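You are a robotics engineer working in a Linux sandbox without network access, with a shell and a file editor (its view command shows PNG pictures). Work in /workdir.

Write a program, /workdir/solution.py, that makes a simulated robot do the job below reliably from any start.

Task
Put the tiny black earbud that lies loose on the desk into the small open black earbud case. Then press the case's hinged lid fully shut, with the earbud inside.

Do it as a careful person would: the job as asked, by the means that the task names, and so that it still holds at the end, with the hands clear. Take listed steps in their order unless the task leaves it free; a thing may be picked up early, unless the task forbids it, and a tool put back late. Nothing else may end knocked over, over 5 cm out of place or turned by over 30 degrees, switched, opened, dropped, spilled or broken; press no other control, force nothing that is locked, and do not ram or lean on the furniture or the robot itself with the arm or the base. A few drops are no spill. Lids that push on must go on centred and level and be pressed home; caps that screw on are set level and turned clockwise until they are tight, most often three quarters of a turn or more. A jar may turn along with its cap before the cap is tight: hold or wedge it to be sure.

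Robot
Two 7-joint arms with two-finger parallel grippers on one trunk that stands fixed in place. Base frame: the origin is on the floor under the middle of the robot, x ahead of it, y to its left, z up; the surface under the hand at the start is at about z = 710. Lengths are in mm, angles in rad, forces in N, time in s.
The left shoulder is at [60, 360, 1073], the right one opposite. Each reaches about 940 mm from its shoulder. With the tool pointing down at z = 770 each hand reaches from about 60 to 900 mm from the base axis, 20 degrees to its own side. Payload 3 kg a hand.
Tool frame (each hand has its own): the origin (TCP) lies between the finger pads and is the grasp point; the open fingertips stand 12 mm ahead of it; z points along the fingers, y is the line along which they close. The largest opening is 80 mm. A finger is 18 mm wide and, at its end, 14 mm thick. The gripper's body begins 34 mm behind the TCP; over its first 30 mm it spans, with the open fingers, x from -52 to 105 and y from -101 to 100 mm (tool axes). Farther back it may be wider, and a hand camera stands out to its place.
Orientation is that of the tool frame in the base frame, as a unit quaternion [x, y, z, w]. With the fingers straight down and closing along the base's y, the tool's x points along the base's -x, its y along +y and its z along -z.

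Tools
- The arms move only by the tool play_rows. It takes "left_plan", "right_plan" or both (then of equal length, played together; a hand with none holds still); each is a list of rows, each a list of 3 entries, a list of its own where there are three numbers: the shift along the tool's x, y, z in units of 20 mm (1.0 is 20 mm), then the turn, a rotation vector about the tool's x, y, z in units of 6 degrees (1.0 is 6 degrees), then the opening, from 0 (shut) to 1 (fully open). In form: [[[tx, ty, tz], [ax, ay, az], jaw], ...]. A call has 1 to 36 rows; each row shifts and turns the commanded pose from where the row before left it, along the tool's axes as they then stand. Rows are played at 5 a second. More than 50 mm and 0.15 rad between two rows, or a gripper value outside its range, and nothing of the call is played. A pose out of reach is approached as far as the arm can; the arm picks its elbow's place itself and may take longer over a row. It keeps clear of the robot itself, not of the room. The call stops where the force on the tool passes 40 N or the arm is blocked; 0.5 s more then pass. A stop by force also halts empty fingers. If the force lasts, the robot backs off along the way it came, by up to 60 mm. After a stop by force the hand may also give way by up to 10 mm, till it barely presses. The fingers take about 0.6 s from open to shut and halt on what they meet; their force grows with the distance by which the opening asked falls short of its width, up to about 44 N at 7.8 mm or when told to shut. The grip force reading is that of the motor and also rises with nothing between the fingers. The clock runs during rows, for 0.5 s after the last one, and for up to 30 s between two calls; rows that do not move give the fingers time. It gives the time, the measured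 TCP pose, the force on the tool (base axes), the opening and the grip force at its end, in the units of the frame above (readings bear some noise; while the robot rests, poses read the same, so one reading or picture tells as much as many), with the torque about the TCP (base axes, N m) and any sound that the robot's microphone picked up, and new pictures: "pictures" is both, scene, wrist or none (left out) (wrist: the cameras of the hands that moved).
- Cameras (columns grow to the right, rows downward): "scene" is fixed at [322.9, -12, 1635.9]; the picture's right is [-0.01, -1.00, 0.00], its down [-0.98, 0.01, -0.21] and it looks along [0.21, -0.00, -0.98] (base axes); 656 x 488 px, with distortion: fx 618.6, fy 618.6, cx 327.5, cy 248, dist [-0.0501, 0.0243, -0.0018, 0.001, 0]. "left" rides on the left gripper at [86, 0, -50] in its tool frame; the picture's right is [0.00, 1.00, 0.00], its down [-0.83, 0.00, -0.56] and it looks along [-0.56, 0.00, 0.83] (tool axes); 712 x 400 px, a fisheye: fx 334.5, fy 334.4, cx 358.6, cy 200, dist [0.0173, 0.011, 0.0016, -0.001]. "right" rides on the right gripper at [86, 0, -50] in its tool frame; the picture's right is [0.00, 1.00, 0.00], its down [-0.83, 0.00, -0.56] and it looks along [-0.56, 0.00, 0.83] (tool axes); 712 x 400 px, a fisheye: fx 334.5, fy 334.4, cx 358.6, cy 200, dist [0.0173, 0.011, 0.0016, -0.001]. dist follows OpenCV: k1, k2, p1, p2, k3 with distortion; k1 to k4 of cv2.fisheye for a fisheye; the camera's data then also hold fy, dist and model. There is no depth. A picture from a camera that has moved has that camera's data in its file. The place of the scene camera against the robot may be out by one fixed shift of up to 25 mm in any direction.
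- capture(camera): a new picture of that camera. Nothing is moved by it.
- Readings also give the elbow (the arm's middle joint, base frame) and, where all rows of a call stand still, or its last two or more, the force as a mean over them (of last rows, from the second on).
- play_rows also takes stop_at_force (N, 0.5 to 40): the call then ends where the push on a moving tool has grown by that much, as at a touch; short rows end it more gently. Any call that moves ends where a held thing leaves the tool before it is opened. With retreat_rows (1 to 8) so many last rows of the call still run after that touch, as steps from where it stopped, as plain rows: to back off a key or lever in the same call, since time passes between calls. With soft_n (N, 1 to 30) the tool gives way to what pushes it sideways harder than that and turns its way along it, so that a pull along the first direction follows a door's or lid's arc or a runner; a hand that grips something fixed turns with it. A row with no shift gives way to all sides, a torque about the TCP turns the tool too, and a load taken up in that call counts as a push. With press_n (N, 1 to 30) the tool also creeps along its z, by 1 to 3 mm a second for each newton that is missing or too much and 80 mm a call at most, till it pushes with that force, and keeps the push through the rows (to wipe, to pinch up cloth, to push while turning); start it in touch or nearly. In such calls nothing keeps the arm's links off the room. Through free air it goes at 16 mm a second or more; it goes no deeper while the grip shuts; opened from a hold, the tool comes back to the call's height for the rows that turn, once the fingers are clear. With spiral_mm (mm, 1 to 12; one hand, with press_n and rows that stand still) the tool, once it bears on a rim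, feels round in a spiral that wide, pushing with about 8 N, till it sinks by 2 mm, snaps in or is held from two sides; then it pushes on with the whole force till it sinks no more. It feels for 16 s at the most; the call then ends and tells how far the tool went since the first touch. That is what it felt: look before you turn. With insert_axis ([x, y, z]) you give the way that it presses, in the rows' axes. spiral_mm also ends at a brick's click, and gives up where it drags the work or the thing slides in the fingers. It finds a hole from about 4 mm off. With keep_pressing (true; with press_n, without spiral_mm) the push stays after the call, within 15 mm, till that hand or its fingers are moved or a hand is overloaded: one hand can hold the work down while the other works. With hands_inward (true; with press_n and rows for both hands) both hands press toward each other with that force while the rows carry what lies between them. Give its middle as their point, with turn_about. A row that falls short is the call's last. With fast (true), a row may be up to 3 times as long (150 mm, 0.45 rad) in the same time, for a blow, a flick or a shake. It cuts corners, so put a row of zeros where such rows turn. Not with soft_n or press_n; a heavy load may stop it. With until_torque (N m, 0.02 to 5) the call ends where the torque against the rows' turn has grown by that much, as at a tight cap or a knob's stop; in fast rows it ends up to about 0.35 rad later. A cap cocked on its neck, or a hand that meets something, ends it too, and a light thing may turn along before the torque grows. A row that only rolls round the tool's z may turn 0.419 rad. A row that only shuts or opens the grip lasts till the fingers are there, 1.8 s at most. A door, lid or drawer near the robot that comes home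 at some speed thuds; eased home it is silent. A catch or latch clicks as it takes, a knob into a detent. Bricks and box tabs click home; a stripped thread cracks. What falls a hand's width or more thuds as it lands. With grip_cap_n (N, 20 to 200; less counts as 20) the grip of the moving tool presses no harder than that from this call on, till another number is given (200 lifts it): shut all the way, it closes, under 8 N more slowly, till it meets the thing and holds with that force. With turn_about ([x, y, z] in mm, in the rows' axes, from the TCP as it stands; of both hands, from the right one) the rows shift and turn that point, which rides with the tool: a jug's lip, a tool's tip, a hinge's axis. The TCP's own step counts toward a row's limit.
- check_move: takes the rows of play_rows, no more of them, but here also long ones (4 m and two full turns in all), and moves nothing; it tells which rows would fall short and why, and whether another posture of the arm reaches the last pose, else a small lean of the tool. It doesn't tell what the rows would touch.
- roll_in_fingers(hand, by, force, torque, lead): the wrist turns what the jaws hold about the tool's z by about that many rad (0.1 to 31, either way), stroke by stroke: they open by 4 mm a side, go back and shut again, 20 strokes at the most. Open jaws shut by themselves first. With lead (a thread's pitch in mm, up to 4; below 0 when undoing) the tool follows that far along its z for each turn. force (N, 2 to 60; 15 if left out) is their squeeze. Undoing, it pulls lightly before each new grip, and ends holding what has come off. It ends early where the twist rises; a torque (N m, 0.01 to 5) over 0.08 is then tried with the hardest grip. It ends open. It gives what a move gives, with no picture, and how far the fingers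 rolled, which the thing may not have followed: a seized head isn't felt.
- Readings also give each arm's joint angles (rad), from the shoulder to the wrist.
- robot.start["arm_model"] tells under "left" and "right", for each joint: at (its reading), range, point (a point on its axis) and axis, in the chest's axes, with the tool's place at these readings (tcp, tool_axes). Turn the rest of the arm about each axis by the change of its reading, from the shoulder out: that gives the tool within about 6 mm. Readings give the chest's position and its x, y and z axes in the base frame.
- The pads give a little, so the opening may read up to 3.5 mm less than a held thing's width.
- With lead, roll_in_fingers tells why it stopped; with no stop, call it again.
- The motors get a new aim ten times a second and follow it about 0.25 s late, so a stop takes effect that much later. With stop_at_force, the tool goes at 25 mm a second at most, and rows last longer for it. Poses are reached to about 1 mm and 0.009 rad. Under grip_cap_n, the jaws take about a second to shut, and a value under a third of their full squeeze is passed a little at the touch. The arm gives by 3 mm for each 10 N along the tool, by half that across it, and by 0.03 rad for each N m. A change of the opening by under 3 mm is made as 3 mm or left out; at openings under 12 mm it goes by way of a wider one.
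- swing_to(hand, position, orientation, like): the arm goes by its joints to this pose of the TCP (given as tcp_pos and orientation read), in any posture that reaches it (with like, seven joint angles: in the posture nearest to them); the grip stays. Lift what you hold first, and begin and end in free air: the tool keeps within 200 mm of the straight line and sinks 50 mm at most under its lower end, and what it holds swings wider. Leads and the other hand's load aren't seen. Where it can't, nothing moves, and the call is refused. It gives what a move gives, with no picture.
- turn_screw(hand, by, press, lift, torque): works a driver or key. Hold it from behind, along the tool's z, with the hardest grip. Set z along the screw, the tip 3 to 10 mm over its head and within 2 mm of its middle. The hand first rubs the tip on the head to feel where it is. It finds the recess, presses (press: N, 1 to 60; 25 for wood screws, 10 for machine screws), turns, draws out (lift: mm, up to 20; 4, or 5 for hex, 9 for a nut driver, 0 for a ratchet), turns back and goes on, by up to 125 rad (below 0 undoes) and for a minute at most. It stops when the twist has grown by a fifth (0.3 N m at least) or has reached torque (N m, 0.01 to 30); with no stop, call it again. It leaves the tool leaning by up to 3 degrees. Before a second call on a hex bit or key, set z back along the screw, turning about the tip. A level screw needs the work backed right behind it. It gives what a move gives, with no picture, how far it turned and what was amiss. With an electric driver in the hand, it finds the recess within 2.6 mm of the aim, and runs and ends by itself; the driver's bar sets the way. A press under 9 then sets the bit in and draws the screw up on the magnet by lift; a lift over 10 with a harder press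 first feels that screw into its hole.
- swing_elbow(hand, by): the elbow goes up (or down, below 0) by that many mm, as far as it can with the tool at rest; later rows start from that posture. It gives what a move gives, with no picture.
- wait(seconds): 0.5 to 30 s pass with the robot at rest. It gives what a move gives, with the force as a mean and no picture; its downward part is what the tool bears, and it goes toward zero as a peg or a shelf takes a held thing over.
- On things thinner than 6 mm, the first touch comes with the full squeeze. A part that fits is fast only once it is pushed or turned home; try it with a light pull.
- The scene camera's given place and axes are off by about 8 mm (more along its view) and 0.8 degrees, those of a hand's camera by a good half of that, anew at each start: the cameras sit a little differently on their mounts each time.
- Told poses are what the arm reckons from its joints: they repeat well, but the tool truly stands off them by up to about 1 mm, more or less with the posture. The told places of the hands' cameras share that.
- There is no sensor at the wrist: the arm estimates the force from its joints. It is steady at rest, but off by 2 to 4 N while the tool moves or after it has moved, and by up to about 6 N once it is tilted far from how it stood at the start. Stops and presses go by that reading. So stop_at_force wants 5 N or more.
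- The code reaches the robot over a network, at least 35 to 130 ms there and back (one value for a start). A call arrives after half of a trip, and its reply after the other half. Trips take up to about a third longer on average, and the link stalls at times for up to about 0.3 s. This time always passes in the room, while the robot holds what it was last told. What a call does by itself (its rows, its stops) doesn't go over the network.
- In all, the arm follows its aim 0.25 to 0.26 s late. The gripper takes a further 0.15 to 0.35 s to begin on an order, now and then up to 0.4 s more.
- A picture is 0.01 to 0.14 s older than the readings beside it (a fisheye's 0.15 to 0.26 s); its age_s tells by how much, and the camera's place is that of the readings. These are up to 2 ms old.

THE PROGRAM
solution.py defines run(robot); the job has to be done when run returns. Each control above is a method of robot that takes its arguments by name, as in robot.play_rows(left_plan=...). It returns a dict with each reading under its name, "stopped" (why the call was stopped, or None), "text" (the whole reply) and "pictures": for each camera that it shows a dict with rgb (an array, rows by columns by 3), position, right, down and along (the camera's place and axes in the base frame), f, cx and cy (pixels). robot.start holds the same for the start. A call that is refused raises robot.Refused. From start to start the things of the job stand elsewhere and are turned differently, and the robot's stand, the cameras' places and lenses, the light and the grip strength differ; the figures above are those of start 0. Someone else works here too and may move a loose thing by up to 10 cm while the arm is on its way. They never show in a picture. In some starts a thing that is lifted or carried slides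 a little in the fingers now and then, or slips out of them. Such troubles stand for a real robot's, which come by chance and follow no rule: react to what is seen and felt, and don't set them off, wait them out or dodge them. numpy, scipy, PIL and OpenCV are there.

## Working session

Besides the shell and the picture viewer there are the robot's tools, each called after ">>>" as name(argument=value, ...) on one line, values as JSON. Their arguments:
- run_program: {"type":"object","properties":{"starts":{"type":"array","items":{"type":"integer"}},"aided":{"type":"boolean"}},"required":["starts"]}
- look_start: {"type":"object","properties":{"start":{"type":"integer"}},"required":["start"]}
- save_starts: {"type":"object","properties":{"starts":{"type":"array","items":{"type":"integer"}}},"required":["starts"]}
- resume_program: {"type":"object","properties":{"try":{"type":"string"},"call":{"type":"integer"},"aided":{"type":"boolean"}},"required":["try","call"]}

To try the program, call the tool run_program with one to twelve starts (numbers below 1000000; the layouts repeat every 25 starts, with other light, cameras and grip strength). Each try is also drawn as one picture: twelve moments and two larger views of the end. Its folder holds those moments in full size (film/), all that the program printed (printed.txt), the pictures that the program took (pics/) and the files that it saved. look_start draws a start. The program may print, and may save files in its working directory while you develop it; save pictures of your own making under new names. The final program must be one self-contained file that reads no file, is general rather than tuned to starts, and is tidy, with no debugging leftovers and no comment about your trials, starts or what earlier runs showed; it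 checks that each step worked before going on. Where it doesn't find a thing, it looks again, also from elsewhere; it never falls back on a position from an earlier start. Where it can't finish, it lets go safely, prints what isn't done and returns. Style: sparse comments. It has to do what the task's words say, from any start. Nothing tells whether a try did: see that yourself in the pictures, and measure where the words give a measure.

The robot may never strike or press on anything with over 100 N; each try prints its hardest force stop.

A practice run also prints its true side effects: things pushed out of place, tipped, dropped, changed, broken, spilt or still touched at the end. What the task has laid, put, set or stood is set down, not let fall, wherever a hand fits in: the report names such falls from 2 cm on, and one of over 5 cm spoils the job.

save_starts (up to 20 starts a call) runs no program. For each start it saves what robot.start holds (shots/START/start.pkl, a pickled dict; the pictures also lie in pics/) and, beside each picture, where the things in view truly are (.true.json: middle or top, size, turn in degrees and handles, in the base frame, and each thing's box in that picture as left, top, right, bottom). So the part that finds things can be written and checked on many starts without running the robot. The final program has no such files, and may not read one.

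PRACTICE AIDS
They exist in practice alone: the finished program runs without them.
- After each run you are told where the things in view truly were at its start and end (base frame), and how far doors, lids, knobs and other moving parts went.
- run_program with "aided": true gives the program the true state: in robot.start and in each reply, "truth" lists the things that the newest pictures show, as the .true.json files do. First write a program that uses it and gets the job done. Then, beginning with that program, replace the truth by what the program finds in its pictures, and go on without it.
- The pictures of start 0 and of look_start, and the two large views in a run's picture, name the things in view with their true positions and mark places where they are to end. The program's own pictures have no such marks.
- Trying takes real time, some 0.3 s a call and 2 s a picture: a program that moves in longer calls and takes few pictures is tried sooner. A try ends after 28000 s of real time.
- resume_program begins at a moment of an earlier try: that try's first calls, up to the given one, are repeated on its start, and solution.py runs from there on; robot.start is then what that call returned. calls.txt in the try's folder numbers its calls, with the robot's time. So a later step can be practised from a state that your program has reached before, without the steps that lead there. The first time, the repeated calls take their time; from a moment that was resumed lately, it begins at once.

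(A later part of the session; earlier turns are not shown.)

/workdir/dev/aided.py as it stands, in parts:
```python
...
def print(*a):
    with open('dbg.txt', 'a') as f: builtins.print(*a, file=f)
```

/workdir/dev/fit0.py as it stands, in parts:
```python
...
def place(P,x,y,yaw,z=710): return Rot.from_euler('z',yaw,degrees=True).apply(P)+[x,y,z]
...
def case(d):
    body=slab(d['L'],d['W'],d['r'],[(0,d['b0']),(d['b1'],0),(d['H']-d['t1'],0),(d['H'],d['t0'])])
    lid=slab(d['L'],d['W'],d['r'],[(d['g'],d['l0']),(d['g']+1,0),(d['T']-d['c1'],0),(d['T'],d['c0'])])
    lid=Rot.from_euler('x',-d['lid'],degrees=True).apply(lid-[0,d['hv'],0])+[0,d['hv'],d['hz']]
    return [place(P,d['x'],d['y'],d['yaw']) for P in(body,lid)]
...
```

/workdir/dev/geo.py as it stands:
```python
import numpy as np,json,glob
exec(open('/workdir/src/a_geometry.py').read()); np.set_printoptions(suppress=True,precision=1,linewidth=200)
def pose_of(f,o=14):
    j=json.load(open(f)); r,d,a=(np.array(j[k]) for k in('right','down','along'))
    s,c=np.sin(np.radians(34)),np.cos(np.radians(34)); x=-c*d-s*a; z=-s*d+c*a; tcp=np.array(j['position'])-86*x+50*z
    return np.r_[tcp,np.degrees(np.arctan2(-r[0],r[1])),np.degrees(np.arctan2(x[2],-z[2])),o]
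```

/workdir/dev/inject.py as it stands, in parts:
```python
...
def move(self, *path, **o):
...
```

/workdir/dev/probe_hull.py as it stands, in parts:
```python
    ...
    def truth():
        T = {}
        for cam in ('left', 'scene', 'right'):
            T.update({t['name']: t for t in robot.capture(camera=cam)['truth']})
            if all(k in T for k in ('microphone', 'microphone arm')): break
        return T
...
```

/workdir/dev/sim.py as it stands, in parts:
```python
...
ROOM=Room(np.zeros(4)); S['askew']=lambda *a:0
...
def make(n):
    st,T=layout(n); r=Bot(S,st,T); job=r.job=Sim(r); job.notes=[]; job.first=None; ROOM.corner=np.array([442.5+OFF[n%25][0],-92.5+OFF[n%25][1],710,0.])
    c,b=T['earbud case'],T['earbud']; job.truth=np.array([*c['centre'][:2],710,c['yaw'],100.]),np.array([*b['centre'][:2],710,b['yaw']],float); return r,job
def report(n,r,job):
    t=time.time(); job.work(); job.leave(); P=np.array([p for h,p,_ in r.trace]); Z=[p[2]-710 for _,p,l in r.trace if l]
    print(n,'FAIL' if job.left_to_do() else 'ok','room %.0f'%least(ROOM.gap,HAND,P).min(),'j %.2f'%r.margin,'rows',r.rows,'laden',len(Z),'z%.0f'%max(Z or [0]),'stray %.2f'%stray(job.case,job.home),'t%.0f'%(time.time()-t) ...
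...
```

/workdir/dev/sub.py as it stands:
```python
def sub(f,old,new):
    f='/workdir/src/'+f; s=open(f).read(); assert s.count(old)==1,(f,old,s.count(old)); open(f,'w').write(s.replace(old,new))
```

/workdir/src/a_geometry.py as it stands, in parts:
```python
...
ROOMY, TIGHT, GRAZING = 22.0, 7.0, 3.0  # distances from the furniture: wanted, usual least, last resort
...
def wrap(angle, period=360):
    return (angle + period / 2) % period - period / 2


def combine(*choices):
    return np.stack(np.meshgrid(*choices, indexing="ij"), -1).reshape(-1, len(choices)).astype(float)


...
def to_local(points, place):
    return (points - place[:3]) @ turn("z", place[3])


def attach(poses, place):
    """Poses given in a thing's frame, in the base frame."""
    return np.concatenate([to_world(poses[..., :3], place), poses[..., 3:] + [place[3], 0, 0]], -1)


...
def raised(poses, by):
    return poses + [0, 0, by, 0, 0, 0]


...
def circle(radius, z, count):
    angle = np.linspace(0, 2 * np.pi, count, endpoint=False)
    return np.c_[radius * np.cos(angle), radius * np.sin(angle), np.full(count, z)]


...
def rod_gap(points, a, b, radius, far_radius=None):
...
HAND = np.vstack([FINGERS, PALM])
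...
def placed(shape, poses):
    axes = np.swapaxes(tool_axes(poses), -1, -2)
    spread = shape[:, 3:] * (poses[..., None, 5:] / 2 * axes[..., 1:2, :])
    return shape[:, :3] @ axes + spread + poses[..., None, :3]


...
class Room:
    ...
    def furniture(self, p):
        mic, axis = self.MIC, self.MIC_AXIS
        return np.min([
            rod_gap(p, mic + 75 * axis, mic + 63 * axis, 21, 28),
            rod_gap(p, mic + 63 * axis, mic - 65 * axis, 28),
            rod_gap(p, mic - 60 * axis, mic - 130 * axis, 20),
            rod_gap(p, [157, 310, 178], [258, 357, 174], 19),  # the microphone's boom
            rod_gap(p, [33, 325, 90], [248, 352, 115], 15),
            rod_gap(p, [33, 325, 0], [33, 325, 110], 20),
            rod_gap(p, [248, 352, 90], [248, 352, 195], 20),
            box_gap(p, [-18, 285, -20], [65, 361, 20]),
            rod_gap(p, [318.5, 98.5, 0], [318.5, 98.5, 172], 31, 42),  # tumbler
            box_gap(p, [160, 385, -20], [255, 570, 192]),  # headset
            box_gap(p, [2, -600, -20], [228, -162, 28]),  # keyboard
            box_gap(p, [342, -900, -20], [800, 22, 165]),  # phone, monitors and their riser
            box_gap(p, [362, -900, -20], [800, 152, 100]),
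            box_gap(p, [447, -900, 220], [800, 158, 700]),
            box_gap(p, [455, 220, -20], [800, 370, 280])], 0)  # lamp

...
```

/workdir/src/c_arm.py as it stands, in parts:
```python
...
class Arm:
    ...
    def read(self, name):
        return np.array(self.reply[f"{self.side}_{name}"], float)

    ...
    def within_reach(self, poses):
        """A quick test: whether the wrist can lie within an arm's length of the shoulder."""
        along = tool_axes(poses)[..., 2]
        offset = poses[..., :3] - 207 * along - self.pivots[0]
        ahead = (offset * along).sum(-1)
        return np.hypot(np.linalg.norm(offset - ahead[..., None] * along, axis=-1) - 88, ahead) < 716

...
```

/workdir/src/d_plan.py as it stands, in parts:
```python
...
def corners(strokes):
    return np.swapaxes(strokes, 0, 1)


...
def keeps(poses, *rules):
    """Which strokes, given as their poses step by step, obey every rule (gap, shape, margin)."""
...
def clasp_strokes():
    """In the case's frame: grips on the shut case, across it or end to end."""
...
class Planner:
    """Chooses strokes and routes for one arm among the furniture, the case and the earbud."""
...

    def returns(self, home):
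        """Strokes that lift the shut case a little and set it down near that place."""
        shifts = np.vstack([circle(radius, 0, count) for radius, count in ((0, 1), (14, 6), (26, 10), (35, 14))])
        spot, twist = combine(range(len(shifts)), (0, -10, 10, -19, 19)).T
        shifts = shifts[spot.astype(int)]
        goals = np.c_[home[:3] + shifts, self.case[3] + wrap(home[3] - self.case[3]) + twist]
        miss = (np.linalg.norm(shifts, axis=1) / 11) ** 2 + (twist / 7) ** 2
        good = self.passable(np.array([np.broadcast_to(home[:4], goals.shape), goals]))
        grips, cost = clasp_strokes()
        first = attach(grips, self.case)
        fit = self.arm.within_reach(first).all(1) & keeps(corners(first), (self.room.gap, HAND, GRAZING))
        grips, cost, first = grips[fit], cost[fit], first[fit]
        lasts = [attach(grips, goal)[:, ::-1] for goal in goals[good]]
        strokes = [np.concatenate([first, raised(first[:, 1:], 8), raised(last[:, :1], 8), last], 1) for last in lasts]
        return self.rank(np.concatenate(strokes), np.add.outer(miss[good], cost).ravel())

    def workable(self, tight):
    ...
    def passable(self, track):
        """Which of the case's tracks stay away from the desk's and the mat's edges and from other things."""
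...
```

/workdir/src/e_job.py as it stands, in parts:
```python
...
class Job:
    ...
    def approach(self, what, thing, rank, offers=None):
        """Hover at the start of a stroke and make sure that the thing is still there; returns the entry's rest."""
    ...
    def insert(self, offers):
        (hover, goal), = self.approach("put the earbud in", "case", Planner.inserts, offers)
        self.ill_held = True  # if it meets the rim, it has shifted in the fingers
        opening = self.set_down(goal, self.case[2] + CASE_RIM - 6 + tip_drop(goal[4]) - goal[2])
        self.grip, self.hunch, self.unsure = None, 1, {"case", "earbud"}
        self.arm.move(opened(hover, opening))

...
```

```bash
cd /workdir; cat src/e_job.py; cat src/c_arm.py
```

```text
# ---------------------------------------------------------------- the job

class Job:
    # High above anything that can stand on a desk in front of the robot.
    FIRST_LOOKS = np.array([[420, -150, 1090, 90, 20, 80], [400, -100, 1090, 0, 10, 80], [400, -250, 1090, 45, 10, 80.0]])
    # The spot on the desk, the heading, the distance, the slant and the opening.
    OVERVIEWS = [([120, 110, 0], 0, 400, 14, 44), ([130, 130, 0], 90, 320, 34, 10), ([170, 220, 0], 10, 300, 50, 60),
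                 ([260, 120, 0], 60, 260, 30, 60), ([150, -40, 0], 0, 280, 15, 60), ([60, 150, 0], 130, 260, 15, 60)]

    def __init__(self, robot):
        self.robot = robot
        self.arms = [Arm(robot, "right"), Arm(robot, "left")]
        self.room = self.case = self.home = self.bud = self.grip = self.way_back = None
        self.unsure = {"case", "earbud"}
        self.stowed = self.latched = self.cramped = self.ill_held = self.shaken = False
        self.picks = self.pulls = self.presses = self.false_alarms = 0
        self.glimpse = self.hunch = 0  # signs that the earbud is in the case: from pictures, from where it left the hand

    # Getting about

    def planner(self, arm=None, daring=False):
        return Planner(arm or self.arm, self.room, self.case, self.bud, self.grip, daring, wary=bool(self.unsure))

    def options(self, rank, arm):
        return rank(self.planner(arm)) or [(cost + 100, *rest) for cost, *rest in rank(self.planner(arm, daring=True))]

    def offers(self, rank, extra=lambda arm: 0):
        """Each hand that has strokes for a step, with them, the best first."""
        offers = [(arm, self.options(rank, arm)) for arm in self.arms if arm is self.arm or self.grip is None]
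        return sorted((offer for offer in offers if offer[1]),
                      key=lambda offer: offer[1][0][0] + 8 * (offer[0] is not self.arm) + extra(offer[0]))

    def go(self, ranked):
        """Travel to the start of the best stroke that has a route; returns its entry, or None."""
        planner = self.planner()
        for entry in ranked:
            length = span(self.arm.pose, entry[1][0])
            routes = [(0, entry[1][:1])] if length < 12 else []
            for count, fair in ((0, 0), (2500, 1.7), (25000, 4)):
                if not routes or min(route[0] for route in routes) > fair * (length + 60):
                    routes += filter(None, [planner.route(entry[1], count)])
            if routes:
                self.way_back = None
                self.arm.move(*min(routes, key=lambda route: route[0])[1], step=22)
                return entry
        return None

    def park(self):
        offsets = combine([0], [0], (0, -110, -220), range(-180, 180, 45), (0, -20, 20), [0])
        if not self.go(self.planner().rank(self.arm.home + offsets[:, None], span(0, offsets) / 25)):
            raise OutOfReach("no safe way to draw the hand back")

    def approach(self, what, thing, rank, offers=None):
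        """Hover at the start of a stroke and make sure that the thing is still there; returns the entry's rest."""
        for arm, ranked in self.offers(rank) if offers is None else offers:
            if arm is not self.arm:
                self.park()
                self.arm = arm
                if not arm.calibrated:
                    self.calibrate()
                ranked = self.options(rank, arm)
            if entry := self.go(ranked):
                stroke = shifted(entry[1], np.broadcast_to(self.confirm(thing), entry[1][:, :3].shape))
                self.arm.move(stroke[0])
                self.way_back = stroke[0]
                return stroke, *entry[2:]
        raise OutOfReach(f"no safe way to {what}")

    # Looking

    def look(self):
        self.arm.rest()
        picture = self.robot.capture(camera=self.arm.side)["pictures"][self.arm.side]
        return View(picture, *self.arm.measured(), self.arm.read("width"), self.arm.mount, self.grip is not None)

    def tour(self, outlooks):
        """A view from each of the outlooks that the hand can get to."""
        for *outlook, opening in outlooks:
            if self.go(self.planner().looks(*outlook, opening if self.grip is None else self.grip[1])):
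                yield self.look()

    def overviews(self):
        return [(to_world(np.array(spot, float), self.room.corner), yaw + self.room.corner[3], *rest)
                for spot, yaw, *rest in self.OVERVIEWS]

    def find_desk(self):
        for arm in self.arms:
            arm.move(arm.home, step=35)
        views = []
        for pose, yaws in zip(self.FIRST_LOOKS, ([0], [0], range(-24, 25, 3))):
            self.arm.move(pose, step=35)
            views.append(self.look().mask(None))
            corner = sweep(views, desk_outline, combine(range(200, 800, 140), (-230, -90, 50), [DESK], yaws), 70, 5)[0]
            if match(views, desk_outline, corner, NO_SHIFT, 5)[0] > 0.65:
                self.room = Room(corner)
                return
        raise Retry("the desk is not in view")

    def calibrate(self):
        views, score, corner = [], 0, None
        for view in self.tour(self.overviews()):
            views.append(view)
            if len(views) > 1:
                score, corner = calibrate(views, self.room)
            if score > 0.82:
                break
        if score < 0.6:
            raise Retry("the pictures don't fit the desk")
        if not any(arm.calibrated for arm in self.arms):
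            self.room.corner = corner
        self.arm.calibrated = True
        self.search(views)

    def search(self, views):
        if "case" in self.unsure:
            score, case = find_case(views, self.room)
            if score < 0.7:
                return
            case[4] = np.clip(case[4], 0, LID_OPEN)
            if self.case is not None:
                case[3] = self.case[3] + wrap(case[3] - self.case[3], 180 if case[4] < 12 else 360)
            self.case, self.home = case, case.copy() if self.home is None else self.home
            self.unsure.remove("case")
        if "earbud" in self.unsure:
            score, bud = find_bud(views, self.room, self.case)
            if score > 0.7:
                self.bud, self.hunch, self.glimpse = bud, 0, 0
                self.unsure.remove("earbud")
            elif self.picks:
                self.glimpse = max(self.glimpse, filled(views[-1], self.case))
                if self.hunch == 1 and self.glimpse > 0.6:
                    self.stowed, self.unsure = True, set()

    def survey(self):
        """Look for what may have moved: first where it was, then all over the desk."""
        last, yaw = self.case if "case" in self.unsure or self.bud is None else self.bud, self.arm.pose[3]
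        if self.bud is None and self.grip is None and self.picks and not self.stowed:
            yaw = self.case[3] + 90 + np.clip(wrap(yaw - self.case[3] - 90), -90, 90)  # not from behind the lid
        near = [] if last is None else [(last[:3], yaw, 190, 17, 60), (last[:3], yaw + 80, 230, 17, 60)]
        for view in self.tour(near + self.overviews()):
            self.search([view])
            if not self.unsure:
                return
        if self.unsure == {"earbud"} and self.glimpse + self.hunch > 0.64:  # it lies nowhere else
            self.stowed, self.unsure = True, set()
        else:
            raise Retry(f"the {min(self.unsure)} is nowhere to be seen")

    def confirm(self, thing):
        """The slight shift by which the thing's place is corrected."""
        outline, place = (case_outline, self.case) if thing == "case" else (bud_outline, self.bud)
        score, rival, shift = slip(self.look().mask(self.room), outline, place)
        if score < 0.45 - 0.1 * self.false_alarms or rival > 0.17 + 0.1 * self.false_alarms:
            self.false_alarms += 1
            raise Retry(f"the {thing} is not seen where it was")
        self.false_alarms = 0
        place[:3] += shift
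        return shift

    # Handling

    def lower(self, goal, short):
        """Go down gently; a touch up to that far short of the goal counts as arriving."""
        try:
            self.arm.move(goal, stop_at_force=9)
        except Retry:
            if self.arm.pose[2] > goal[2] + short:
                raise

    def pull(self, worker):
        """Draw the case into the open, with one finger in it."""
        if self.pulls > 5:
            raise OutOfReach("drawing the case out makes no room")
        rank = functools.partial(Planner.pulls, worker=worker, home=self.home)
        (_, hook, end, way_out), case = self.approach("draw the case out", "case", rank)
        self.lower(hook, 1)
        self.way_back, self.pulls = None, self.pulls + 1
        self.arm.move(end, way_out)
        self.case = case
        self.unsure.add("case")

    def pick(self, offers):
        (hover, goal), = self.approach("grip the earbud", "earbud", Planner.picks, offers)
        self.lower(goal, 2)
        width = self.arm.squeeze()
        if not 9 < width < 23:
            raise Retry("the earbud is not between the fingers")
        self.grip, self.bud, self.picks = (goal[4], round(width)), None, self.picks + 1
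        self.arm.move(opened(hover, width))
        self.ill_held = askew(self.look(), goal[4]) > 0.6 or width > 19

    def fetch(self):
        """Pick the earbud up, once the same hand can get at the case."""
        roomy = {arm: not self.cramped and self.planner(arm).workable(12) for arm in self.arms}
        offers, self.cramped = self.offers(Planner.picks, lambda arm: 60 * (not roomy[arm])), False
        if roomy[offers[0][0]] if offers else bud_gap(self.case[:3], self.bud) > 130:
            return self.pick(offers)
        try:
            self.pull(offers[0][0] if offers else self.arm)
        except OutOfReach:
            self.pick([offer for offer in self.offers(Planner.picks) if self.planner(offer[0]).workable(GRAZING)])

    def set_down(self, goal, short):
        self.lower(goal, short)
        if self.arm.read("width") < 8:
            raise Retry("nothing is between the fingers")
        self.arm.release(max(self.arm.read("width"), goal[5] - 2) + RELEASE)
        return self.arm.pose[5]

    def insert(self, offers):
        (hover, goal), = self.approach("put the earbud in", "case", Planner.inserts, offers)
        self.ill_held = True  # if it meets the rim, it has shifted in the fingers
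        opening = self.set_down(goal, self.case[2] + CASE_RIM - 6 + tip_drop(goal[4]) - goal[2])
        self.grip, self.hunch, self.unsure = None, 1, {"case", "earbud"}
        self.arm.move(opened(hover, opening))

    def lay_down(self):
        """Set the earbud back on the desk; returns whether there was a way to."""
        if entry := self.go(self.planner().lays()):
            self.way_back, goal = entry[1]
            opening = self.set_down(goal, 10)
            self.grip, self.bud, self.unsure = None, np.r_[goal[:2], DESK, goal[3]], {"case", "earbud"}
            self.arm.move(opened(self.way_back, opening))
        return bool(entry)

    def deliver(self):
        """Put the earbud in, or lay it down where a better grip can be had."""
        offers = self.offers(Planner.inserts)
        cost = offers[0][1][0][0] if offers else BARRED
        poor = self.ill_held or cost > self.planner().prospects()[PITCHES > -30].min() + REGRIP
        if poor and self.picks < 5 and self.lay_down():
            return
        try:
            self.insert(offers)
        except OutOfReach:
            self.cramped = True
            if not self.lay_down():
                raise

    def feel(self, pose):
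        """Come down on a surface expected at this pose; returns how much higher it lies."""
        self.arm.move(raised(pose, 3), step=4, hold=2)
        unloaded = self.arm.read("ft_force")[2]
        for depth in np.arange(0, 5, 0.8):
            self.arm.move(raised(pose, -depth), step=1.5, hold=2)
            rise = self.arm.read("tcp_pos")[2] - pose[2]
            if rise + depth > 1 and self.arm.read("ft_force")[2] - unloaded > 2.5:
                return rise
        raise Retry("the finger did not meet the lid")

    def shut(self):
        stroke, = self.approach("shut the lid", "case", Planner.shuts)
        self.arm.clicked = False
        if self.case[4] > UPRIGHT:
            arc = riding(stroke[0], self.case, LEANING)
            arc = raised(arc, self.feel(arc[0]))
            arc[:, 2] -= np.interp(np.linspace(self.case[4], LEANING, len(arc)), [55, 68, 78], [0.8, 1.5, 2.6])
            self.arm.move(arc[0], hold=2)
            self.arm.move(*arc, step=2)
            self.case[4] = LEANING
        else:
            arc = riding(stroke[0], self.case, 0)
            self.presses += 1
            self.arm.move(raised(arc[0], 3), *raised(arc, -1), raised(arc[-1], -1.5 - self.presses), step=3, hold=2)
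            self.latched, self.case[4] = self.case[4] == 0, 0  # a lid that was home already makes no sound
        self.arm.move(stroke[-1])
        self.latched |= self.arm.clicked
        self.unsure.add("case")

    def close(self):
        if self.presses > 4:
            raise OutOfReach("the lid does not stay down")
        try:
            self.shut()
        except OutOfReach:
            if self.case[4] < 85:
                raise
            self.pull(self.arm)

    def put_back(self):
        rank = functools.partial(Planner.returns, home=self.home)
        (_, grip, *carry, way_out), = self.approach("put the case back", "case", rank)
        self.lower(grip, 2)
        if self.arm.squeeze() < 25:
            raise Retry("the case is not between the fingers")
        self.way_back = None
        self.arm.move(*carry[:-1])
        self.set_down(opened(carry[-1], min(grip[5] - 3, 77)), 12)
        self.case[:4] = np.r_[to_world(to_local(self.case[:3], grip), carry[-1]), self.case[3] + carry[-1][3] - grip[3]]
        self.unsure.add("case")
        self.arm.move(way_out)

    def recover(self):
        """Let go of anything but a well held earbud, back out, and trust no place."""
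        self.shaken, way_back, self.way_back = False, self.way_back, None
        self.arm.rest()
        width = self.arm.read("width")
        if self.arm.squeezing and (self.grip is None or width < 8):
            self.grip, self.hunch = None, 0.15 * (np.linalg.norm(self.arm.pose[:2] - self.case[:2]) < 45)
            self.arm.release(min(width + 10, 80))
        if self.grip is None or not self.ill_held:
            self.unsure |= {"case"} if self.stowed or self.grip else {"case", "earbud"}
        if way_back is None:
            way_back = dipping(self.arm.pose[None], max(DESK + 48 - self.arm.pose[2], 0))[0, 0]
        self.arm.move(opened(way_back, self.arm.pose[5]))

    # What comes next

    def left_to_do(self):
        astray = self.case is not None and stray(self.case, self.home) > 0.86
        steps = [(not self.stowed, "the earbud is not in the case", self.fetch if self.grip is None else self.deliver),
                 (not self.latched or self.case[4] > 20, "the lid is not shut", self.close),
                 (astray, "the case is out of its place", self.put_back)]
        return [step[1:] for step in steps if step[0]]

    def next_step(self):
        needs = [(self.shaken, self.recover), (self.room is None, self.find_desk),
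                 (not self.arm.calibrated, self.calibrate), (self.unsure, self.survey)]
        return next(iter([step for needed, step in needs if needed] + [step for _, step in self.left_to_do()]), None)

    def work(self):
        patience = 60
        while patience > 0 and (step := self.next_step()):
            patience -= 1
            try:
                step()
            except Retry as trouble:
                print(f"Trying again: {trouble}.")
                self.shaken, self.cramped = True, isinstance(trouble, OutOfReach)
                patience -= 8 if self.cramped else 1

    def leave(self):
        """Set down whatever is held and clear the hand."""
        for _ in range(3):
            try:
                if self.shaken:
                    self.recover()
                if self.grip is None or self.lay_down():
                    return self.room and self.park()
            except Retry:
                self.shaken = True
        print("Not done: the hand is not drawn back.")


def run(robot):
    job = Job(robot)
    job.work()
    job.leave()
    lacking = [text for text, _ in job.left_to_do()]
    print(f"Not done: {'; '.join(lacking)}." if lacking else "Done: the earbud is in the case and the lid is shut.")

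# ---------------------------------------------------------------- one arm

class Arm:
    def __init__(self, robot, side):
        self.robot, self.side = robot, side
        model = robot.start["arm_model"][side]
        chest, origin = np.array(robot.start["chest axes"]), np.array(robot.start["chest position"])
        self.zero, self.limits = np.array(model["at"]), np.array(model["range"])
        self.pivots, self.axes = np.array(model["point"]) @ chest + origin, unit(np.array(model["axis"]) @ chest)
        self.tcp, self.tool = np.array(model["tcp"]) @ chest + origin, (np.array(model["tool_axes"]) @ chest).T
        self.home = np.array([390, 440 if side == "left" else -440, 1080, 0, 0, 80.0])
        self.mount = np.zeros(6)
        self.calibrated = self.squeezing = self.clicked = False
        self.reply = robot.start
        self.pose = np.zeros(6)
        self.resync()

    def receive(self, reply):
        self.reply = reply
        self.clicked |= any(line.startswith("heard") and "click" in line for line in reply["text"].splitlines())

    def read(self, name):
        return np.array(self.reply[f"{self.side}_{name}"], float)

    def measured(self):
        return self.read("tcp_pos"), Rotation.from_quat(self.read("orientation")).as_matrix()

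    def resync(self):
        self.aim = position, axes = self.measured()
        yaw = np.degrees(np.arctan2(-axes[0, 1], axes[1, 1]))
        pitch = np.degrees(np.arctan2(axes[2, 0], -axes[2, 2]))
        self.pose = np.r_[position, self.pose[3] + wrap(yaw - self.pose[3]), pitch, self.read("width")]

    def play(self, poses, hold=0, **options):
        """One row for each pose; a stop raises Retry."""
        poses = list(poses) + [poses[-1]] * hold
        for first in range(0, len(poses), 36):
            rows = []
            for pose in poses[first:first + 36]:
                (position, axes), self.aim, self.pose = self.aim, (pose[:3], tool_axes(pose)), pose
                twist = Rotation.from_matrix(axes.T @ self.aim[1]).as_rotvec(degrees=True)
                jaw = 0.0 if self.squeezing else float(np.clip(pose[5] / 80, 0, 1))
                rows.append([((pose[:3] - position) @ axes / 20).tolist(), (twist / 6).tolist(), jaw])
            try:
                self.receive(self.robot.play_rows(**{f"{self.side}_plan": rows}, **options))
            except self.robot.Refused as refusal:
                self.resync()
                raise Retry(f"a move was refused: {refusal}")
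            if self.reply["stopped"] or "now the measured one" in self.reply["text"]:
                self.resync()
                raise Retry(f"the arm stopped: {self.reply['stopped']}")

    def move(self, *path, step=8.0, **options):
        poses = []
        for goal in path:
            start = poses[-1] if poses else self.pose
            if span(start, goal) > 0.01 or not poses:
                poses += [*between(np.array([start, goal]), step), goal]
        self.play(poses, **options)

    def rest(self):
        self.receive(self.robot.wait(seconds=0.5))

    def squeeze(self):
        self.squeezing = True
        self.play([self.pose], hold=9, grip_cap_n=20)
        self.pose = opened(self.pose, self.read("width"))
        return self.pose[5]

    def release(self, opening):
        self.squeezing = False
        self.play([opened(self.pose, opening)], hold=4)

    def unwrapped(self, strokes):
        """The strokes with their yaw in the turn that suits the last joint."""
        way = np.sign(self.axes[6] @ self.tool[:, 2])
        middle = self.pose[3] + way * np.degrees(self.read("joint angles")[6] - self.limits[6].mean())
        strokes = strokes.copy()
        strokes[..., 3] += middle + wrap(strokes[:, :1, 3] - middle) - strokes[:, :1, 3]
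        return strokes

    def within_reach(self, poses):
        """A quick test: whether the wrist can lie within an arm's length of the shoulder."""
        along = tool_axes(poses)[..., 2]
        offset = poses[..., :3] - 207 * along - self.pivots[0]
        ahead = (offset * along).sum(-1)
        return np.hypot(np.linalg.norm(offset - ahead[..., None] * along, axis=-1) - 88, ahead) < 716

    def chain(self, joints):
        axes, shift = np.tile(np.eye(3), (len(joints), 1, 1)), np.zeros((len(joints), 3))
        pivots, hinges = [], []
        for pivot, axis, angle in zip(self.pivots, self.axes, (joints - self.zero).T):
            pivots.append(axes @ pivot + shift)
            hinges.append(axes @ axis)
            axes = axes @ Rotation.from_rotvec(np.outer(angle, axis)).as_matrix()
            shift = pivots[-1] - axes @ pivot
        return axes @ self.tcp + shift, axes @ self.tool, np.array(pivots), np.array(hinges)

    def slack(self, room, path, jump=False):
        """Joint travel (rad) left at each step along paths, moving as the controller does; below 0 where one fails.

        With jump, the way to a path's first pose doesn't count.
        """
        path = np.concatenate([np.broadcast_to(self.pose, path[:1].shape), path])
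        joints = np.tile(self.read("joint angles"), (path.shape[1], 1))
        low, high = self.limits.T.copy()
        low[3] = 0.6  # the arm is stretched out near this elbow angle
        slack = []
        lead = len(between(path[:2], 25)) - 1 if jump else 0
        for poses in between(path, 25):
            for sweep in range(5):
                tcp, axes, pivots, hinges = self.chain(joints)
                twist = Rotation.from_matrix(tool_axes(poses) @ np.swapaxes(axes, 1, 2)).as_rotvec()
                error = np.c_[(poses[:, :3] - tcp) / 1000, twist]
                jacobian = np.concatenate([np.cross(hinges, tcp - pivots) / 1000, hinges], -1).transpose(1, 2, 0)
                square = jacobian @ np.swapaxes(jacobian, 1, 2) + 1e-5 * np.eye(6)
                change = (np.swapaxes(jacobian, 1, 2) @ np.linalg.solve(square, error[..., None]))[..., 0]
                joints = joints + change / np.maximum(np.abs(change).max(1, keepdims=True) / 0.3, 1)
                if sweep and np.mean(np.abs(error).max(1) < 0.02) > 0.9:
                    break
            elbow, wrist, offset = pivots[3], pivots[4], hinges[5] * 78
            links = np.array([wrist, wrist + offset, wrist + offset + 0.25 * (elbow - wrist), (wrist + elbow) / 2, elbow])
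            failed = (room.gap(links).min(0) < 68) | (np.abs(error).max(1) > 0.02)
            slack.append(np.where(failed, -1, np.minimum(joints - low, high - joints).min(1) - 0.1))
        return np.array(slack[lead:])
```

```bash
cd /workdir; cat dev/hullfit.py; cat dev/sim.py; cat dev/build.sh; cat dev/mr.py
```

```text
exec(open('/workdir/dev/geo.py').read())
import pickle,sys
D=[d for f in sorted(glob.glob('/workdir/runs/*/hull.pkl')) for d in pickle.load(open(f,'rb'))]
def gaps(shape,d):
    p=to_local(placed(shape,d['pose'][None])[0],d['corner']); m,a=d['mic'],d['axis']
    g=np.minimum(rod_gap(p,m+75*a,m+63*a,21,28),rod_gap(p,m+63*a,m-65*a,28)); return g.min(),shape[g.argmin(),:3]
def hull(points,step=3):
    h=spatial.ConvexHull(points); out=[]
    for a,b,c in points[h.simplices]:
        n=int(max(np.linalg.norm(b-a),np.linalg.norm(c-a))/step)+2; u,v=combine(np.linspace(0,1,n),np.linspace(0,1,n)).T; k=u+v<=1.001
        out.append(a+u[k,None]*(b-a)+v[k,None]*(c-a))
    return np.unique(np.vstack(out).round(0),axis=0)
def show(shapes):
    for i,d in enumerate(D):
        r=[gaps(marked(s,0) if s.shape[1]==3 else s,d) for s in shapes]
        if d['moved'] or min(g for g,_ in r)<-1: print(i,'M' if d['moved'] else '-',' | '.join('%5.1f %s'%(g,p.round(0).astype(int)) for g,p in r))
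"""Offline run of the job on a kinematic stand-in: python sim.py 0 1 2 ..."""
from fake import *
import itertools
OFF={0:(0,0),1:(0,0),2:(-50,-50),3:(0,50),4:(50,-50),5:(300,0),6:(0,50),7:(0,50),8:(50,0),9:(-100,0),10:(-50,0),11:(0,0),12:(-50,-50),13:(-50,50),14:(-250,-50),15:(-100,-100),16:(100,0),17:(-200,0),18:(0,50),19:(-200,100),20:(0,50),21:(-200,0),22:(-50,50),23:(0,0),24:(0,-50)}
S=load(['src/a_geometry.py','src/b_vision.py','src/c_arm.py','src/d_plan.py','src/e_job.py']); globals().update({k:v for k,v in S.items() if k not in('load','__name__')})
np.set_printoptions(suppress=True,precision=1,linewidth=200)
ROOM=Room(np.zeros(4)); S['askew']=lambda *a:0
class Bot(Fake):
    def play_rows(s,left_plan=None,right_plan=None,**kw):
        h='left' if left_plan else 'right'; a=s.arms[h]; p,R=s.pose[h]; q=np.array([s.state[h+'_joint angles']],float)
        for t,w,jaw in left_plan or right_plan:
            assert np.linalg.norm(t)*20<=50 and np.radians(np.linalg.norm(w)*6)<=.15,(t,w)
            s.rows+=1; p=p+R@t*20; R=R@Rot.from_rotvec(np.array(w)*6,degrees=True).as_matrix()
            for _ in range(3):
                tcp,ax,P,A=a.chain(q); J=np.concatenate([np.cross(A,tcp-P)/1000,A],-1)[:,0].T
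                q=q+np.linalg.pinv(J)@np.r_[(p-tcp[0])/1000,Rot.from_matrix(R@ax[0].T).as_rotvec()]
            s.margin=min(s.margin,np.minimum(q-a.limits[:,0],a.limits[:,1]-q).min())
            width=jaw*80 or (s.held if s.job.arm.squeezing else 0); s.state[h+'_width']=width
            s.trace.append((h,np.r_[p,np.degrees(np.arctan2(-R[0,1],R[1,1])),np.degrees(np.arctan2(R[2,0],-R[2,2])),width],s.job.grip is not None))
        s.pose[h]=p,R; s.state.update({h+'_tcp_pos':p,h+'_orientation':Rot.from_matrix(R).as_quat(),h+'_joint angles':q[0]})
        return dict(s.reply(),text='heard: click' if s.job.case is not None and s.job.case[4]<=UPRIGHT else '')
class Sim(Job):
    def find_desk(s):
        for arm in s.arms: arm.move(arm.home,step=35)
        s.arm.move(s.FIRST_LOOKS[0],step=35); s.room=ROOM
    def calibrate(s):
        if not s.arm.calibrated:
            list(itertools.islice(s.tour(s.overviews()),2)); s.arm.calibrated=True; s.search(None)
    def look(s): return None
    def search(s,views):
        if s.bud is not None and s.picks: s.bud[3]=s.bud[3]
        if s.case is None: s.case,s.bud=s.truth; s.home=s.case.copy() if s.first is None else s.first
        if s.hunch==1: s.stowed=True
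        s.unsure=set()
    def confirm(s,thing): return np.zeros(3)
    def feel(s,pose): return 0.
    def lay_down(s): s.notes.append('LAY'); return Job.lay_down(s)
    def approach(s,what,thing,*a):
        s.robot.held=35 if 'back' in what else 15
        r=Job.approach(s,what,thing,*a); g=r[0][1]; name=what.split()[0]
        room=least(s.room.gap,HAND,between(r[0],5)).min()
        s.notes.append('%s%s[p%.0f r%.0f%s]'%(name,'L'*(s.arm.side=='left'),g[4],room,' fall%.0f tilt%.0f'%(placed(held_bud(s.grip[0]),g)[:,2].min()-s.case[2]-CASE_FLOOR,g[4]-s.grip[0]) if what=='put the earbud in' else ' o%.0f d%.0f'%(g[5],wrap(g[3]-s.bud[3],90)) if name=='grip' else ' %.0fmm'%np.linalg.norm(r[0][2,:2]-g[:2]) if name=='draw' else ''))
        return r
def make(n):
    st,T=layout(n); r=Bot(S,st,T); job=r.job=Sim(r); job.notes=[]; job.first=None; ROOM.corner=np.array([442.5+OFF[n%25][0],-92.5+OFF[n%25][1],710,0.])
    c,b=T['earbud case'],T['earbud']; job.truth=np.array([*c['centre'][:2],710,c['yaw'],100.]),np.array([*b['centre'][:2],710,b['yaw']],float); return r,job
def report(n,r,job):
    t=time.time(); job.work(); job.leave(); P=np.array([p for h,p,_ in r.trace]); Z=[p[2]-710 for _,p,l in r.trace if l]
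    print(n,'FAIL' if job.left_to_do() else 'ok','room %.0f'%least(ROOM.gap,HAND,P).min(),'j %.2f'%r.margin,'rows',r.rows,'laden',len(Z),'z%.0f'%max(Z or [0]),'stray %.2f'%stray(job.case,job.home),'t%.0f'%(time.time()-t),*job.notes,flush=True)
if __name__=='__main__':
    for n in map(int,sys.argv[1:]): report(n,*make(n))
#!/bin/bash
cd /workdir
case $1 in
 aided) cat src/a_geometry.py src/c_arm.py src/d_plan.py src/e_job.py dev/aided.py > solution.py;;
 rec) cat src/a_geometry.py src/b_vision.py src/c_arm.py src/d_plan.py src/e_job.py dev/rec.py > solution.py;;
 inject) cat src/a_geometry.py src/b_vision.py src/c_arm.py src/d_plan.py src/e_job.py dev/rec.py dev/inject.py > solution.py;;
 final) cat src/a_geometry.py src/b_vision.py src/c_arm.py src/d_plan.py src/e_job.py > solution.py;;
esac
wc -l solution.py
"""Offline runs on random layouts: python mr.py seed0 seed1"""
from sim import *
import io,contextlib,traceback
_shut=Job.shut
def shut(s):
    up=s.case[4]>UPRIGHT; _shut(s)
    if up: s.case[:2]+=heading(s.case[3]+90)*s.rng.uniform(2,13); s.case[3]+=s.rng.normal()*7
Job.shut=shut
def setup(seed):
    rng=np.random.default_rng(seed)
    while True:
        n=rng.integers(25); c=rng.uniform([465,-67],[690,130]); b=rng.uniform([452,-75],[690,130]); o=np.array(OFF[n])
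        if np.linalg.norm(c-b)>68 and max(c[0],b[0])+o[0]<850 and min(c[0],b[0])+o[0]>200: break
    r,job=make(n); job.rng=rng; S['RANDOM']=np.random.default_rng(0)
    job.truth=np.array([*(c+o),710,rng.uniform(-180,180),100.]),np.array([*(b+o),710,rng.uniform(-180,180)])
    print('seed',seed,'case',c.round(),'%.0f'%job.truth[0][3],'bud',b.round(),end=' | ')
    return n,r,job
if __name__=='__main__':
  for seed in (range(int(sys.argv[1]),int(sys.argv[2])) if ',' not in sys.argv[1] else map(int,filter(None,sys.argv[1].split(',')))):
    n,r,job=setup(seed); out=io.StringIO()
    try:
        with contextlib.redirect_stdout(out): report(n,r,job)
    except Exception: print(traceback.format_exc()[-600:])
    L=out.getvalue().splitlines(); print(L[-1] if L else '',*sorted(set(l[14:] for l in L[:-1])),flush=True)
```

```bash
cd /workdir; export OMP_NUM_THREADS=1; cat dev/geo.py | head -20; cat > /tmp/hf.py <<'E'
exec(open('/workdir/dev/hullfit.py').read())
import numpy as np
for L in (75,76,77,78):
    ex=[];fa=[]
    for d in D:
        p=to_local(placed(HAND,d['pose'][None])[0],d['corner']); m,a=d['mic'],d['axis']
        g=rod_gap(p,m+L*a,m-65*a,28).min()
        (ex if d['moved'] else fa).append(g)
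    print(L,'moved:',np.sort(ex)[::-1].round(1)); print('   not moved:',np.sort(fa)[:12].round(1))
E
python /tmp/hf.py
```

```text
import numpy as np,json,glob
exec(open('/workdir/src/a_geometry.py').read()); np.set_printoptions(suppress=True,precision=1,linewidth=200)
def pose_of(f,o=14):
    j=json.load(open(f)); r,d,a=(np.array(j[k]) for k in('right','down','along'))
    s,c=np.sin(np.radians(34)),np.cos(np.radians(34)); x=-c*d-s*a; z=-s*d+c*a; tcp=np.array(j['position'])-86*x+50*z
    return np.r_[tcp,np.degrees(np.arctan2(-r[0],r[1])),np.degrees(np.arctan2(x[2],-z[2])),o]
75 moved: [ 5.8  3.7  3.2  2.9  2.9  2.9  2.5  2.2  2.2  2.   2.   1.8  1.6  1.6  1.5  1.5  1.5  1.5  1.5  1.4  1.3  1.1  1.   0.4  0.2  0.1  0.1  0.1 -0.  -0.4 -0.8 -1.  -1.2 -1.5 -1.5 -1.8 -1.9 -1.9 -2.4
 -2.4 -2.5 -2.8 -2.8 -2.9 -3.6]
   not moved: [-2.4 -1.8 -1.7 -1.3 -1.1 -0.9 -0.8 -0.8 -0.7 -0.7 -0.6 -0.5]
76 moved: [ 5.3  2.7  2.5  2.2  1.9  1.9  1.5  1.5  1.4  1.2  1.1  1.   0.9  0.6  0.6  0.5  0.5  0.5  0.5  0.4  0.4  0.3  0.1  0.1 -0.  -0.7 -0.8 -0.8 -0.9 -0.9 -1.4 -1.7 -1.9 -2.1 -2.2 -2.4 -2.4 -2.5 -2.5
 -2.5 -2.8 -2.9 -2.9 -3.8 -3.9]
   not moved: [-2.8 -2.4 -2.3 -1.8 -1.7 -1.7 -1.2 -1.1 -1.  -1.  -0.9 -0.9]
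77 moved: [ 4.3  2.4  1.7  1.5  1.2  0.9  0.9  0.5  0.4  0.4  0.2  0.2  0.1  0.1  0.  -0.4 -0.4 -0.5 -0.5 -0.5 -0.5 -0.6 -0.7 -0.8 -0.9 -1.  -1.5 -1.7 -1.7 -1.8 -1.9 -1.9 -2.1 -2.4 -2.4 -2.5 -2.5 -2.8 -2.9
 -3.1 -3.3 -3.5 -3.5 -3.9 -4.5]
   not moved: [-3.4 -2.8 -2.7 -2.4 -2.  -2.  -1.9 -1.9 -1.9 -1.9 -1.7 -1.7]
78 moved: [ 3.3  1.6  1.5  0.7  0.4  0.2  0.2  0.1 -0.1 -0.1 -0.5 -0.5 -0.6 -0.9 -0.9 -0.9 -1.  -1.4 -1.4 -1.5 -1.5 -1.5 -1.6 -1.7 -1.7 -1.9 -1.9 -2.  -2.  -2.4 -2.4 -2.5 -2.5 -2.8 -2.8 -2.9 -2.9 -3.1 -3.3
 -3.4 -3.5 -3.9 -4.2 -4.5 -4.5]
   not moved: [-3.8 -3.4 -3.  -2.9 -2.9 -2.9 -2.9 -2.7 -2.7 -2.7 -2.6 -2.6]
```

```bash
cd /workdir; export OMP_NUM_THREADS=1; cat > /tmp/ed.py <<'E'
import sys; sys.path.insert(0,'/workdir/dev')
from sub import sub
sub('a_geometry.py','''            rod_gap(p, mic + 75 * axis, mic + 63 * axis, 21, 28),
            rod_gap(p, mic + 63 * axis, mic - 65 * axis, 28),
''','''            rod_gap(p, mic + 77 * axis, mic - 65 * axis, 28),
''')
sub('d_plan.py','''    def returns(self, home):
        """Strokes that lift the shut case a little and set it down near that place."""
        shifts = np.vstack([circle(radius, 0, count) for radius, count in ((0, 1), (14, 6), (26, 10), (35, 14))])
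        spot, twist = combine(range(len(shifts)), (0, -10, 10, -19, 19)).T
        shifts = shifts[spot.astype(int)]
        goals = np.c_[home[:3] + shifts, self.case[3] + wrap(home[3] - self.case[3]) + twist]
        miss = (np.linalg.norm(shifts, axis=1) / 11) ** 2 + (twist / 7) ** 2
        good = self.passable(np.array([np.broadcast_to(home[:4], goals.shape), goals]))
        grips, cost = clasp_strokes()
        first = attach(grips, self.case)
        fit = self.arm.within_reach(first).all(1) & keeps(corners(first), (self.room.gap, HAND, GRAZING))
        grips, cost, first = grips[fit], cost[fit], first[fit]
        lasts = [attach(grips, goal)[:, ::-1] for goal in goals[good]]
        strokes = [np.concatenate([first, raised(first[:, 1:], 8), raised(last[:, :1], 8), last], 1) for last in lasts]
        return self.rank(np.concatenate(strokes), np.add.outer(miss[good], cost).ravel())
''','''    def carries(self, goals, misses):
        """Strokes that lift the shut case a little and set it down at one of those places."""
        grips, cost = clasp_strokes()
        first = attach(grips, self.case)
        fit = self.arm.within_reach(first).all(1) & keeps(corners(first), (self.room.gap, HAND, GRAZING))
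        grips, cost, first = grips[fit], cost[fit], first[fit]
        lasts = [attach(grips, np.r_[goal[:3], self.case[3] + wrap(goal[3] - self.case[3])])[:, ::-1] for goal in goals]
        strokes = [np.concatenate([first, raised(first[:, 1:], 8), raised(last[:, :1], 8), last], 1) for last in lasts]
        return self.rank(np.concatenate(strokes), np.add.outer(misses, cost).ravel()) if strokes else []

    def returns(self, home):
        shifts = np.vstack([circle(radius, 0, count) for radius, count in ((0, 1), (14, 6), (26, 10), (35, 14))])
        spot, twist = combine(range(len(shifts)), (0, -10, 10, -19, 19)).T
        shifts = shifts[spot.astype(int)]
        goals = home[:4] + np.c_[shifts, twist]
        miss = (np.linalg.norm(shifts, axis=1) / 11) ** 2 + (twist / 7) ** 2
        good = self.passable(np.array([np.broadcast_to(home[:4], goals.shape), goals]))
        return self.carries(goals[good], miss[good])

    def regrips(self, home):
        """Strokes that carry the case into the open, turned as it was at home, where any grip can be had."""
        bay = self.room.bay()
        spot, twist = combine(range(0, len(bay), 3), (0, -30, 30, -60, 60)).T
        goals = np.c_[bay[spot.astype(int)], home[3] + twist]
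        return self.carries(goals, np.linalg.norm(goals[:, :2] - home[:2], axis=1) / 5 + np.abs(twist) / 2)
''')
sub('e_job.py','''    def put_back(self):
        rank = functools.partial(Planner.returns, home=self.home)
        (_, grip, *carry, way_out), = self.approach("put the case back", "case", rank)
''','''    def carry(self, rank):
        (_, grip, *carry, way_out), = self.approach("put the case back", "case", functools.partial(rank, home=self.home))
''')
sub('e_job.py','''        self.arm.move(way_out)

    def recover(self):''','''        self.arm.move(way_out)

    def put_back(self):
        try:
            self.carry(Planner.returns)
        except OutOfReach:
            if self.regrips > 1:
                raise
            self.regrips += 1
            self.carry(Planner.regrips)

    def recover(self):''')
sub('e_job.py','self.picks = self.pulls = self.presses = self.false_alarms = 0','self.picks = self.pulls = self.presses = self.regrips = self.false_alarms = 0')
E
python /tmp/ed.py; cat dev/mc.py; cat > dev/x216.py <<'E'
from sim import *
r,job=make(16)
job.truth=np.array([656,25,710,-87,100.]),np.array([690,-16,710,job.truth[1][3]])
job.first=np.array([628,112,710,-113,100.])
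print(len(ROOM.bay()), to_local(ROOM.bay(),ROOM.corner).min(0), to_local(ROOM.bay(),ROOM.corner).max(0))
report(16,r,job)
E
cd dev; time python x216.py
```

```text
"""Offline runs with the case (or earbud) nudged at random: python mc.py seed0 seed1 [bud]"""
from sim import *
import io,contextlib,traceback
_shut=Job.shut
def shut(s):
    up=s.case[4]>UPRIGHT; _shut(s)
    if up: s.case[:2]+=heading(s.case[3]+90)*s.rng.uniform(2,13); s.case[3]+=s.rng.normal()*7
Job.shut=shut
for seed in (range(int(sys.argv[1]),int(sys.argv[2])) if ',' not in sys.argv[1] else map(int,filter(None,sys.argv[1].split(',')))):
    rng=np.random.default_rng(seed); n=seed%25; r,job=make(n); job.rng=rng; case,bud=job.truth; job.first=case.copy(); S['RANDOM']=np.random.default_rng(0)
    thing=bud if 'bud' in sys.argv else case; t0=thing.copy()
    while True:
        thing[:2]=t0[:2]+heading(rng.uniform(0,360))*rng.uniform(45,100); thing[3]=t0[3]+rng.uniform(-25,25); R=38 if thing is case else 12
        if ROOM.from_edge(thing[:3])>R and ROOM.mat_gap(thing[:3]+[0,0,1])>R-10 and ROOM.gap(thing[None,:3]+[0,0,15])[0]>R and np.linalg.norm(case[:2]-bud[:2])>55: break
    print('seed',seed,(thing[:2]-ROOM.corner[:2]+[442.5,-92.5]).round(),'%.0f'%thing[3],end=' | ')
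    out=io.StringIO()
    try:
        with contextlib.redirect_stdout(out): report(n,r,job)
    except Exception: print(traceback.format_exc()[-600:])
    L=out.getvalue().splitlines(); print(L[-1] if L else '',*sorted(set(l[14:] for l in L[:-1])),flush=True)
61 [40. 45.  0.] [170. 105.   0.]
16 ok room 12 j 0.13 rows 591 laden 71 z55 stray 0.70 t156 grip[p42 r22 o46 d30] put[p42 r12 fall18 tilt0] shutL[p42 r24] shutL[p36 r23] putL[p-24 r20] putL[p-36 r13]
real	2m36.997s
user	2m33.289s
sys	0m2.961s
```

```bash
cd /workdir/dev; export OMP_NUM_THREADS=1; (python sim.py 0 2 4 6 8 10 12 14 16 18 20 22 24 > /tmp/s0.txt 2>&1 &) ; python sim.py 1 3 5 7 9 11 13 15 17 19 21 23 > /tmp/s1.txt 2>&1; sleep 30; cat /tmp/s0.txt /tmp/s1.txt
```

```text
0 ok room 19 j 0.35 rows 291 laden 39 z50 stray 0.00 t18 grip[p-12 r26 o46 d1] put[p-12 r23 fall11 tilt0] shut[p0 r23] shut[p-18 r25]
2 ok room 14 j 0.37 rows 382 laden 39 z47 stray 0.76 t16 draw[p-18 r22 45mm] grip[p36 r20 o64 d10] put[p36 r17 fall18 tilt0] shut[p0 r21] shut[p0 r30]
4 ok room 18 j 0.30 rows 335 laden 36 z79 stray 0.45 t15 draw[p24 r22 30mm] grip[p-18 r21 o46 d7] put[p-18 r19 fall14 tilt0] shut[p-18 r22] shut[p-30 r24]
6 ok room 22 j 0.29 rows 260 laden 22 z47 stray 0.00 t4 grip[p-12 r52 o46 d0] put[p-30 r31 fall1 tilt-18] shut[p-30 r23] shut[p0 r22]
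8 ok room 10 j 0.36 rows 388 laden 28 z47 stray 0.70 t66 draw[p-30 r11 90mm] grip[p-12 r21 o80 d-3] put[p-12 r21 fall14 tilt0] shut[p-30 r22] shut[p-24 r24] put[p-24 r9]
10 ok room 21 j 0.18 rows 263 laden 24 z47 stray 0.00 t6 grip[p-18 r64 o46 d8] put[p-18 r26 fall1 tilt0] shut[p-42 r23] shut[p-18 r23]
12 ok room 18 j 0.35 rows 257 laden 33 z47 stray 0.00 t8 grip[p0 r73 o46 d1] put[p0 r21 fall11 tilt0] shut[p0 r24] shut[p0 r22]
14 ok room 16 j 0.12 rows 360 laden 42 z47 stray 0.46 t15 draw[p-24 r21 30mm] grip[p-6 r44 o46 d31] put[p-6 r19 fall18 tilt0] shut[p12 r20] shut[p18 r24]
16 ok room 11 j 0.21 rows 424 laden 48 z51 stray 0.70 t39 draw[p-48 r20 60mm] grip[p-12 r29 o46 d0] put[p-12 r11 fall1 tilt0] shut[p-48 r25] shut[p-24 r22] put[p-36 r21]
18 ok room 17 j 0.11 rows 463 laden 53 z51 stray 0.52 t53 draw[p-36 r24 105mm] grip[p12 r19 o64 d13] put[p12 r19 fall18 tilt0] shut[p0 r23] shut[p0 r21] put[p-24 r19]
20 ok room 3 j 0.29 rows 479 laden 48 z49 stray 0.70 t75 draw[p-18 r22 30mm] draw[p48 r6 105mm] grip[p-12 r27 o46 d3] put[p-12 r24 fall11 tilt0] shut[p0 r23] shut[p-18 r24] put[p-24 r12]
22 ok room 16 j 0.27 rows 371 laden 33 z47 stray 0.70 t35 draw[p-30 r23 60mm] grip[p-18 r27 o46 d0] put[p-24 r27 fall1 tilt-6] shut[p-36 r22] shut[p-30 r22] put[p-24 r24]
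24 ok room 23 j 0.33 rows 265 laden 30 z47 stray 0.00 t8 grip[p-18 r28 o64 d25] put[p-18 r70 fall1 tilt0] shut[p0 r23] shut[p0 r32]
1 ok room 12 j 0.29 rows 435 laden 33 z46 stray 0.52 t91 draw[p48 r16 105mm] grip[p-12 r71 o46 d3] put[p-12 r26 fall14 tilt0] shut[p-30 r23] shut[p-24 r23] put[p-30 r12]
3 ok room 18 j 0.28 rows 389 laden 32 z77 stray 0.00 t24 draw[p18 r23 60mm] grip[p-24 r60 o46 d0] put[p-24 r23 fall18 tilt0] shut[p-30 r23] shut[p-24 r23] put[p-24 r21]
Trying again: no safe way to grip the earbud.
5 ok room 3 j 0.20 rows 669 laden 37 z57 stray 0.52 t42 draw[p42 r33 45mm] draw[p6 r46 30mm] gripL[p-30 r3 o80 d-9] putL[p-30 r26 fall21 tilt0] shutL[p18 r29] shutL[p18 r22] putL[p-36 r30]
Trying again: no safe way to grip the earbud.
Trying again: no safe way to grip the earbud.
Trying again: no safe way to grip the earbud.
Trying again: no safe way to grip the earbud.
Trying again: no safe way to grip the earbud.
Trying again: no safe way to grip the earbud.
7 FAIL room 32 j 0.29 rows 141 laden 0 z0 stray 0.46 t81 draw[p-6 r46 30mm]
9 ok room 9 j 0.35 rows 284 laden 29 z50 stray 0.00 t17 grip[p-18 r9 o64 d10] put[p-18 r21 fall18 tilt0] shut[p24 r26] shut[p24 r20]
11 ok room 7 j 0.18 rows 462 laden 64 z67 stray 0.70 t65 draw[p-42 r18 135mm] grip[p36 r24 o46 d3] put[p36 r24 fall11 tilt0] shut[p-18 r23] shut[p-24 r23] put[p-18 r7]
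13 ok room 19 j 0.33 rows 288 laden 31 z47 stray 0.00 t6 grip[p-18 r24 o46 d5] put[p-18 r28 fall1 tilt0] shut[p-36 r23] shut[p-12 r25]
15 ok room 16 j 0.19 rows 298 laden 42 z80 stray 0.00 t17 grip[p24 r16 o80 d-14] put[p24 r22 fall18 tilt0] shut[p0 r30] shut[p-12 r23]
17 ok room 13 j 0.12 rows 351 laden 63 z56 stray 0.00 t9 grip[p42 r13 o64 d13] LAY grip[p0 r21 o80 d-6] put[p0 r21 fall18 tilt0] shut[p0 r28] shut[p0 r33]
19 ok room 15 j 0.26 rows 416 laden 54 z48 stray 0.48 t18 draw[p-30 r23 30mm] grip[p-18 r22 o64 d16] LAY grip[p0 r29 o46 d0] put[p0 r15 fall11 tilt0] shut[p0 r22] shut[p0 r28]
21 ok room 8 j 0.36 rows 383 laden 44 z178 stray 0.71 t18 draw[p6 r18 45mm] grip[p12 r41 o46 d10] put[p12 r8 fall14 tilt0] shut[p0 r27] shut[p0 r23]
23 ok room 8 j 0.27 rows 309 laden 51 z51 stray 0.00 t16 grip[p-30 r8 o64 d-24] put[p-18 r21 fall1 tilt12] shut[p-36 r22] shut[p-36 r23]
```

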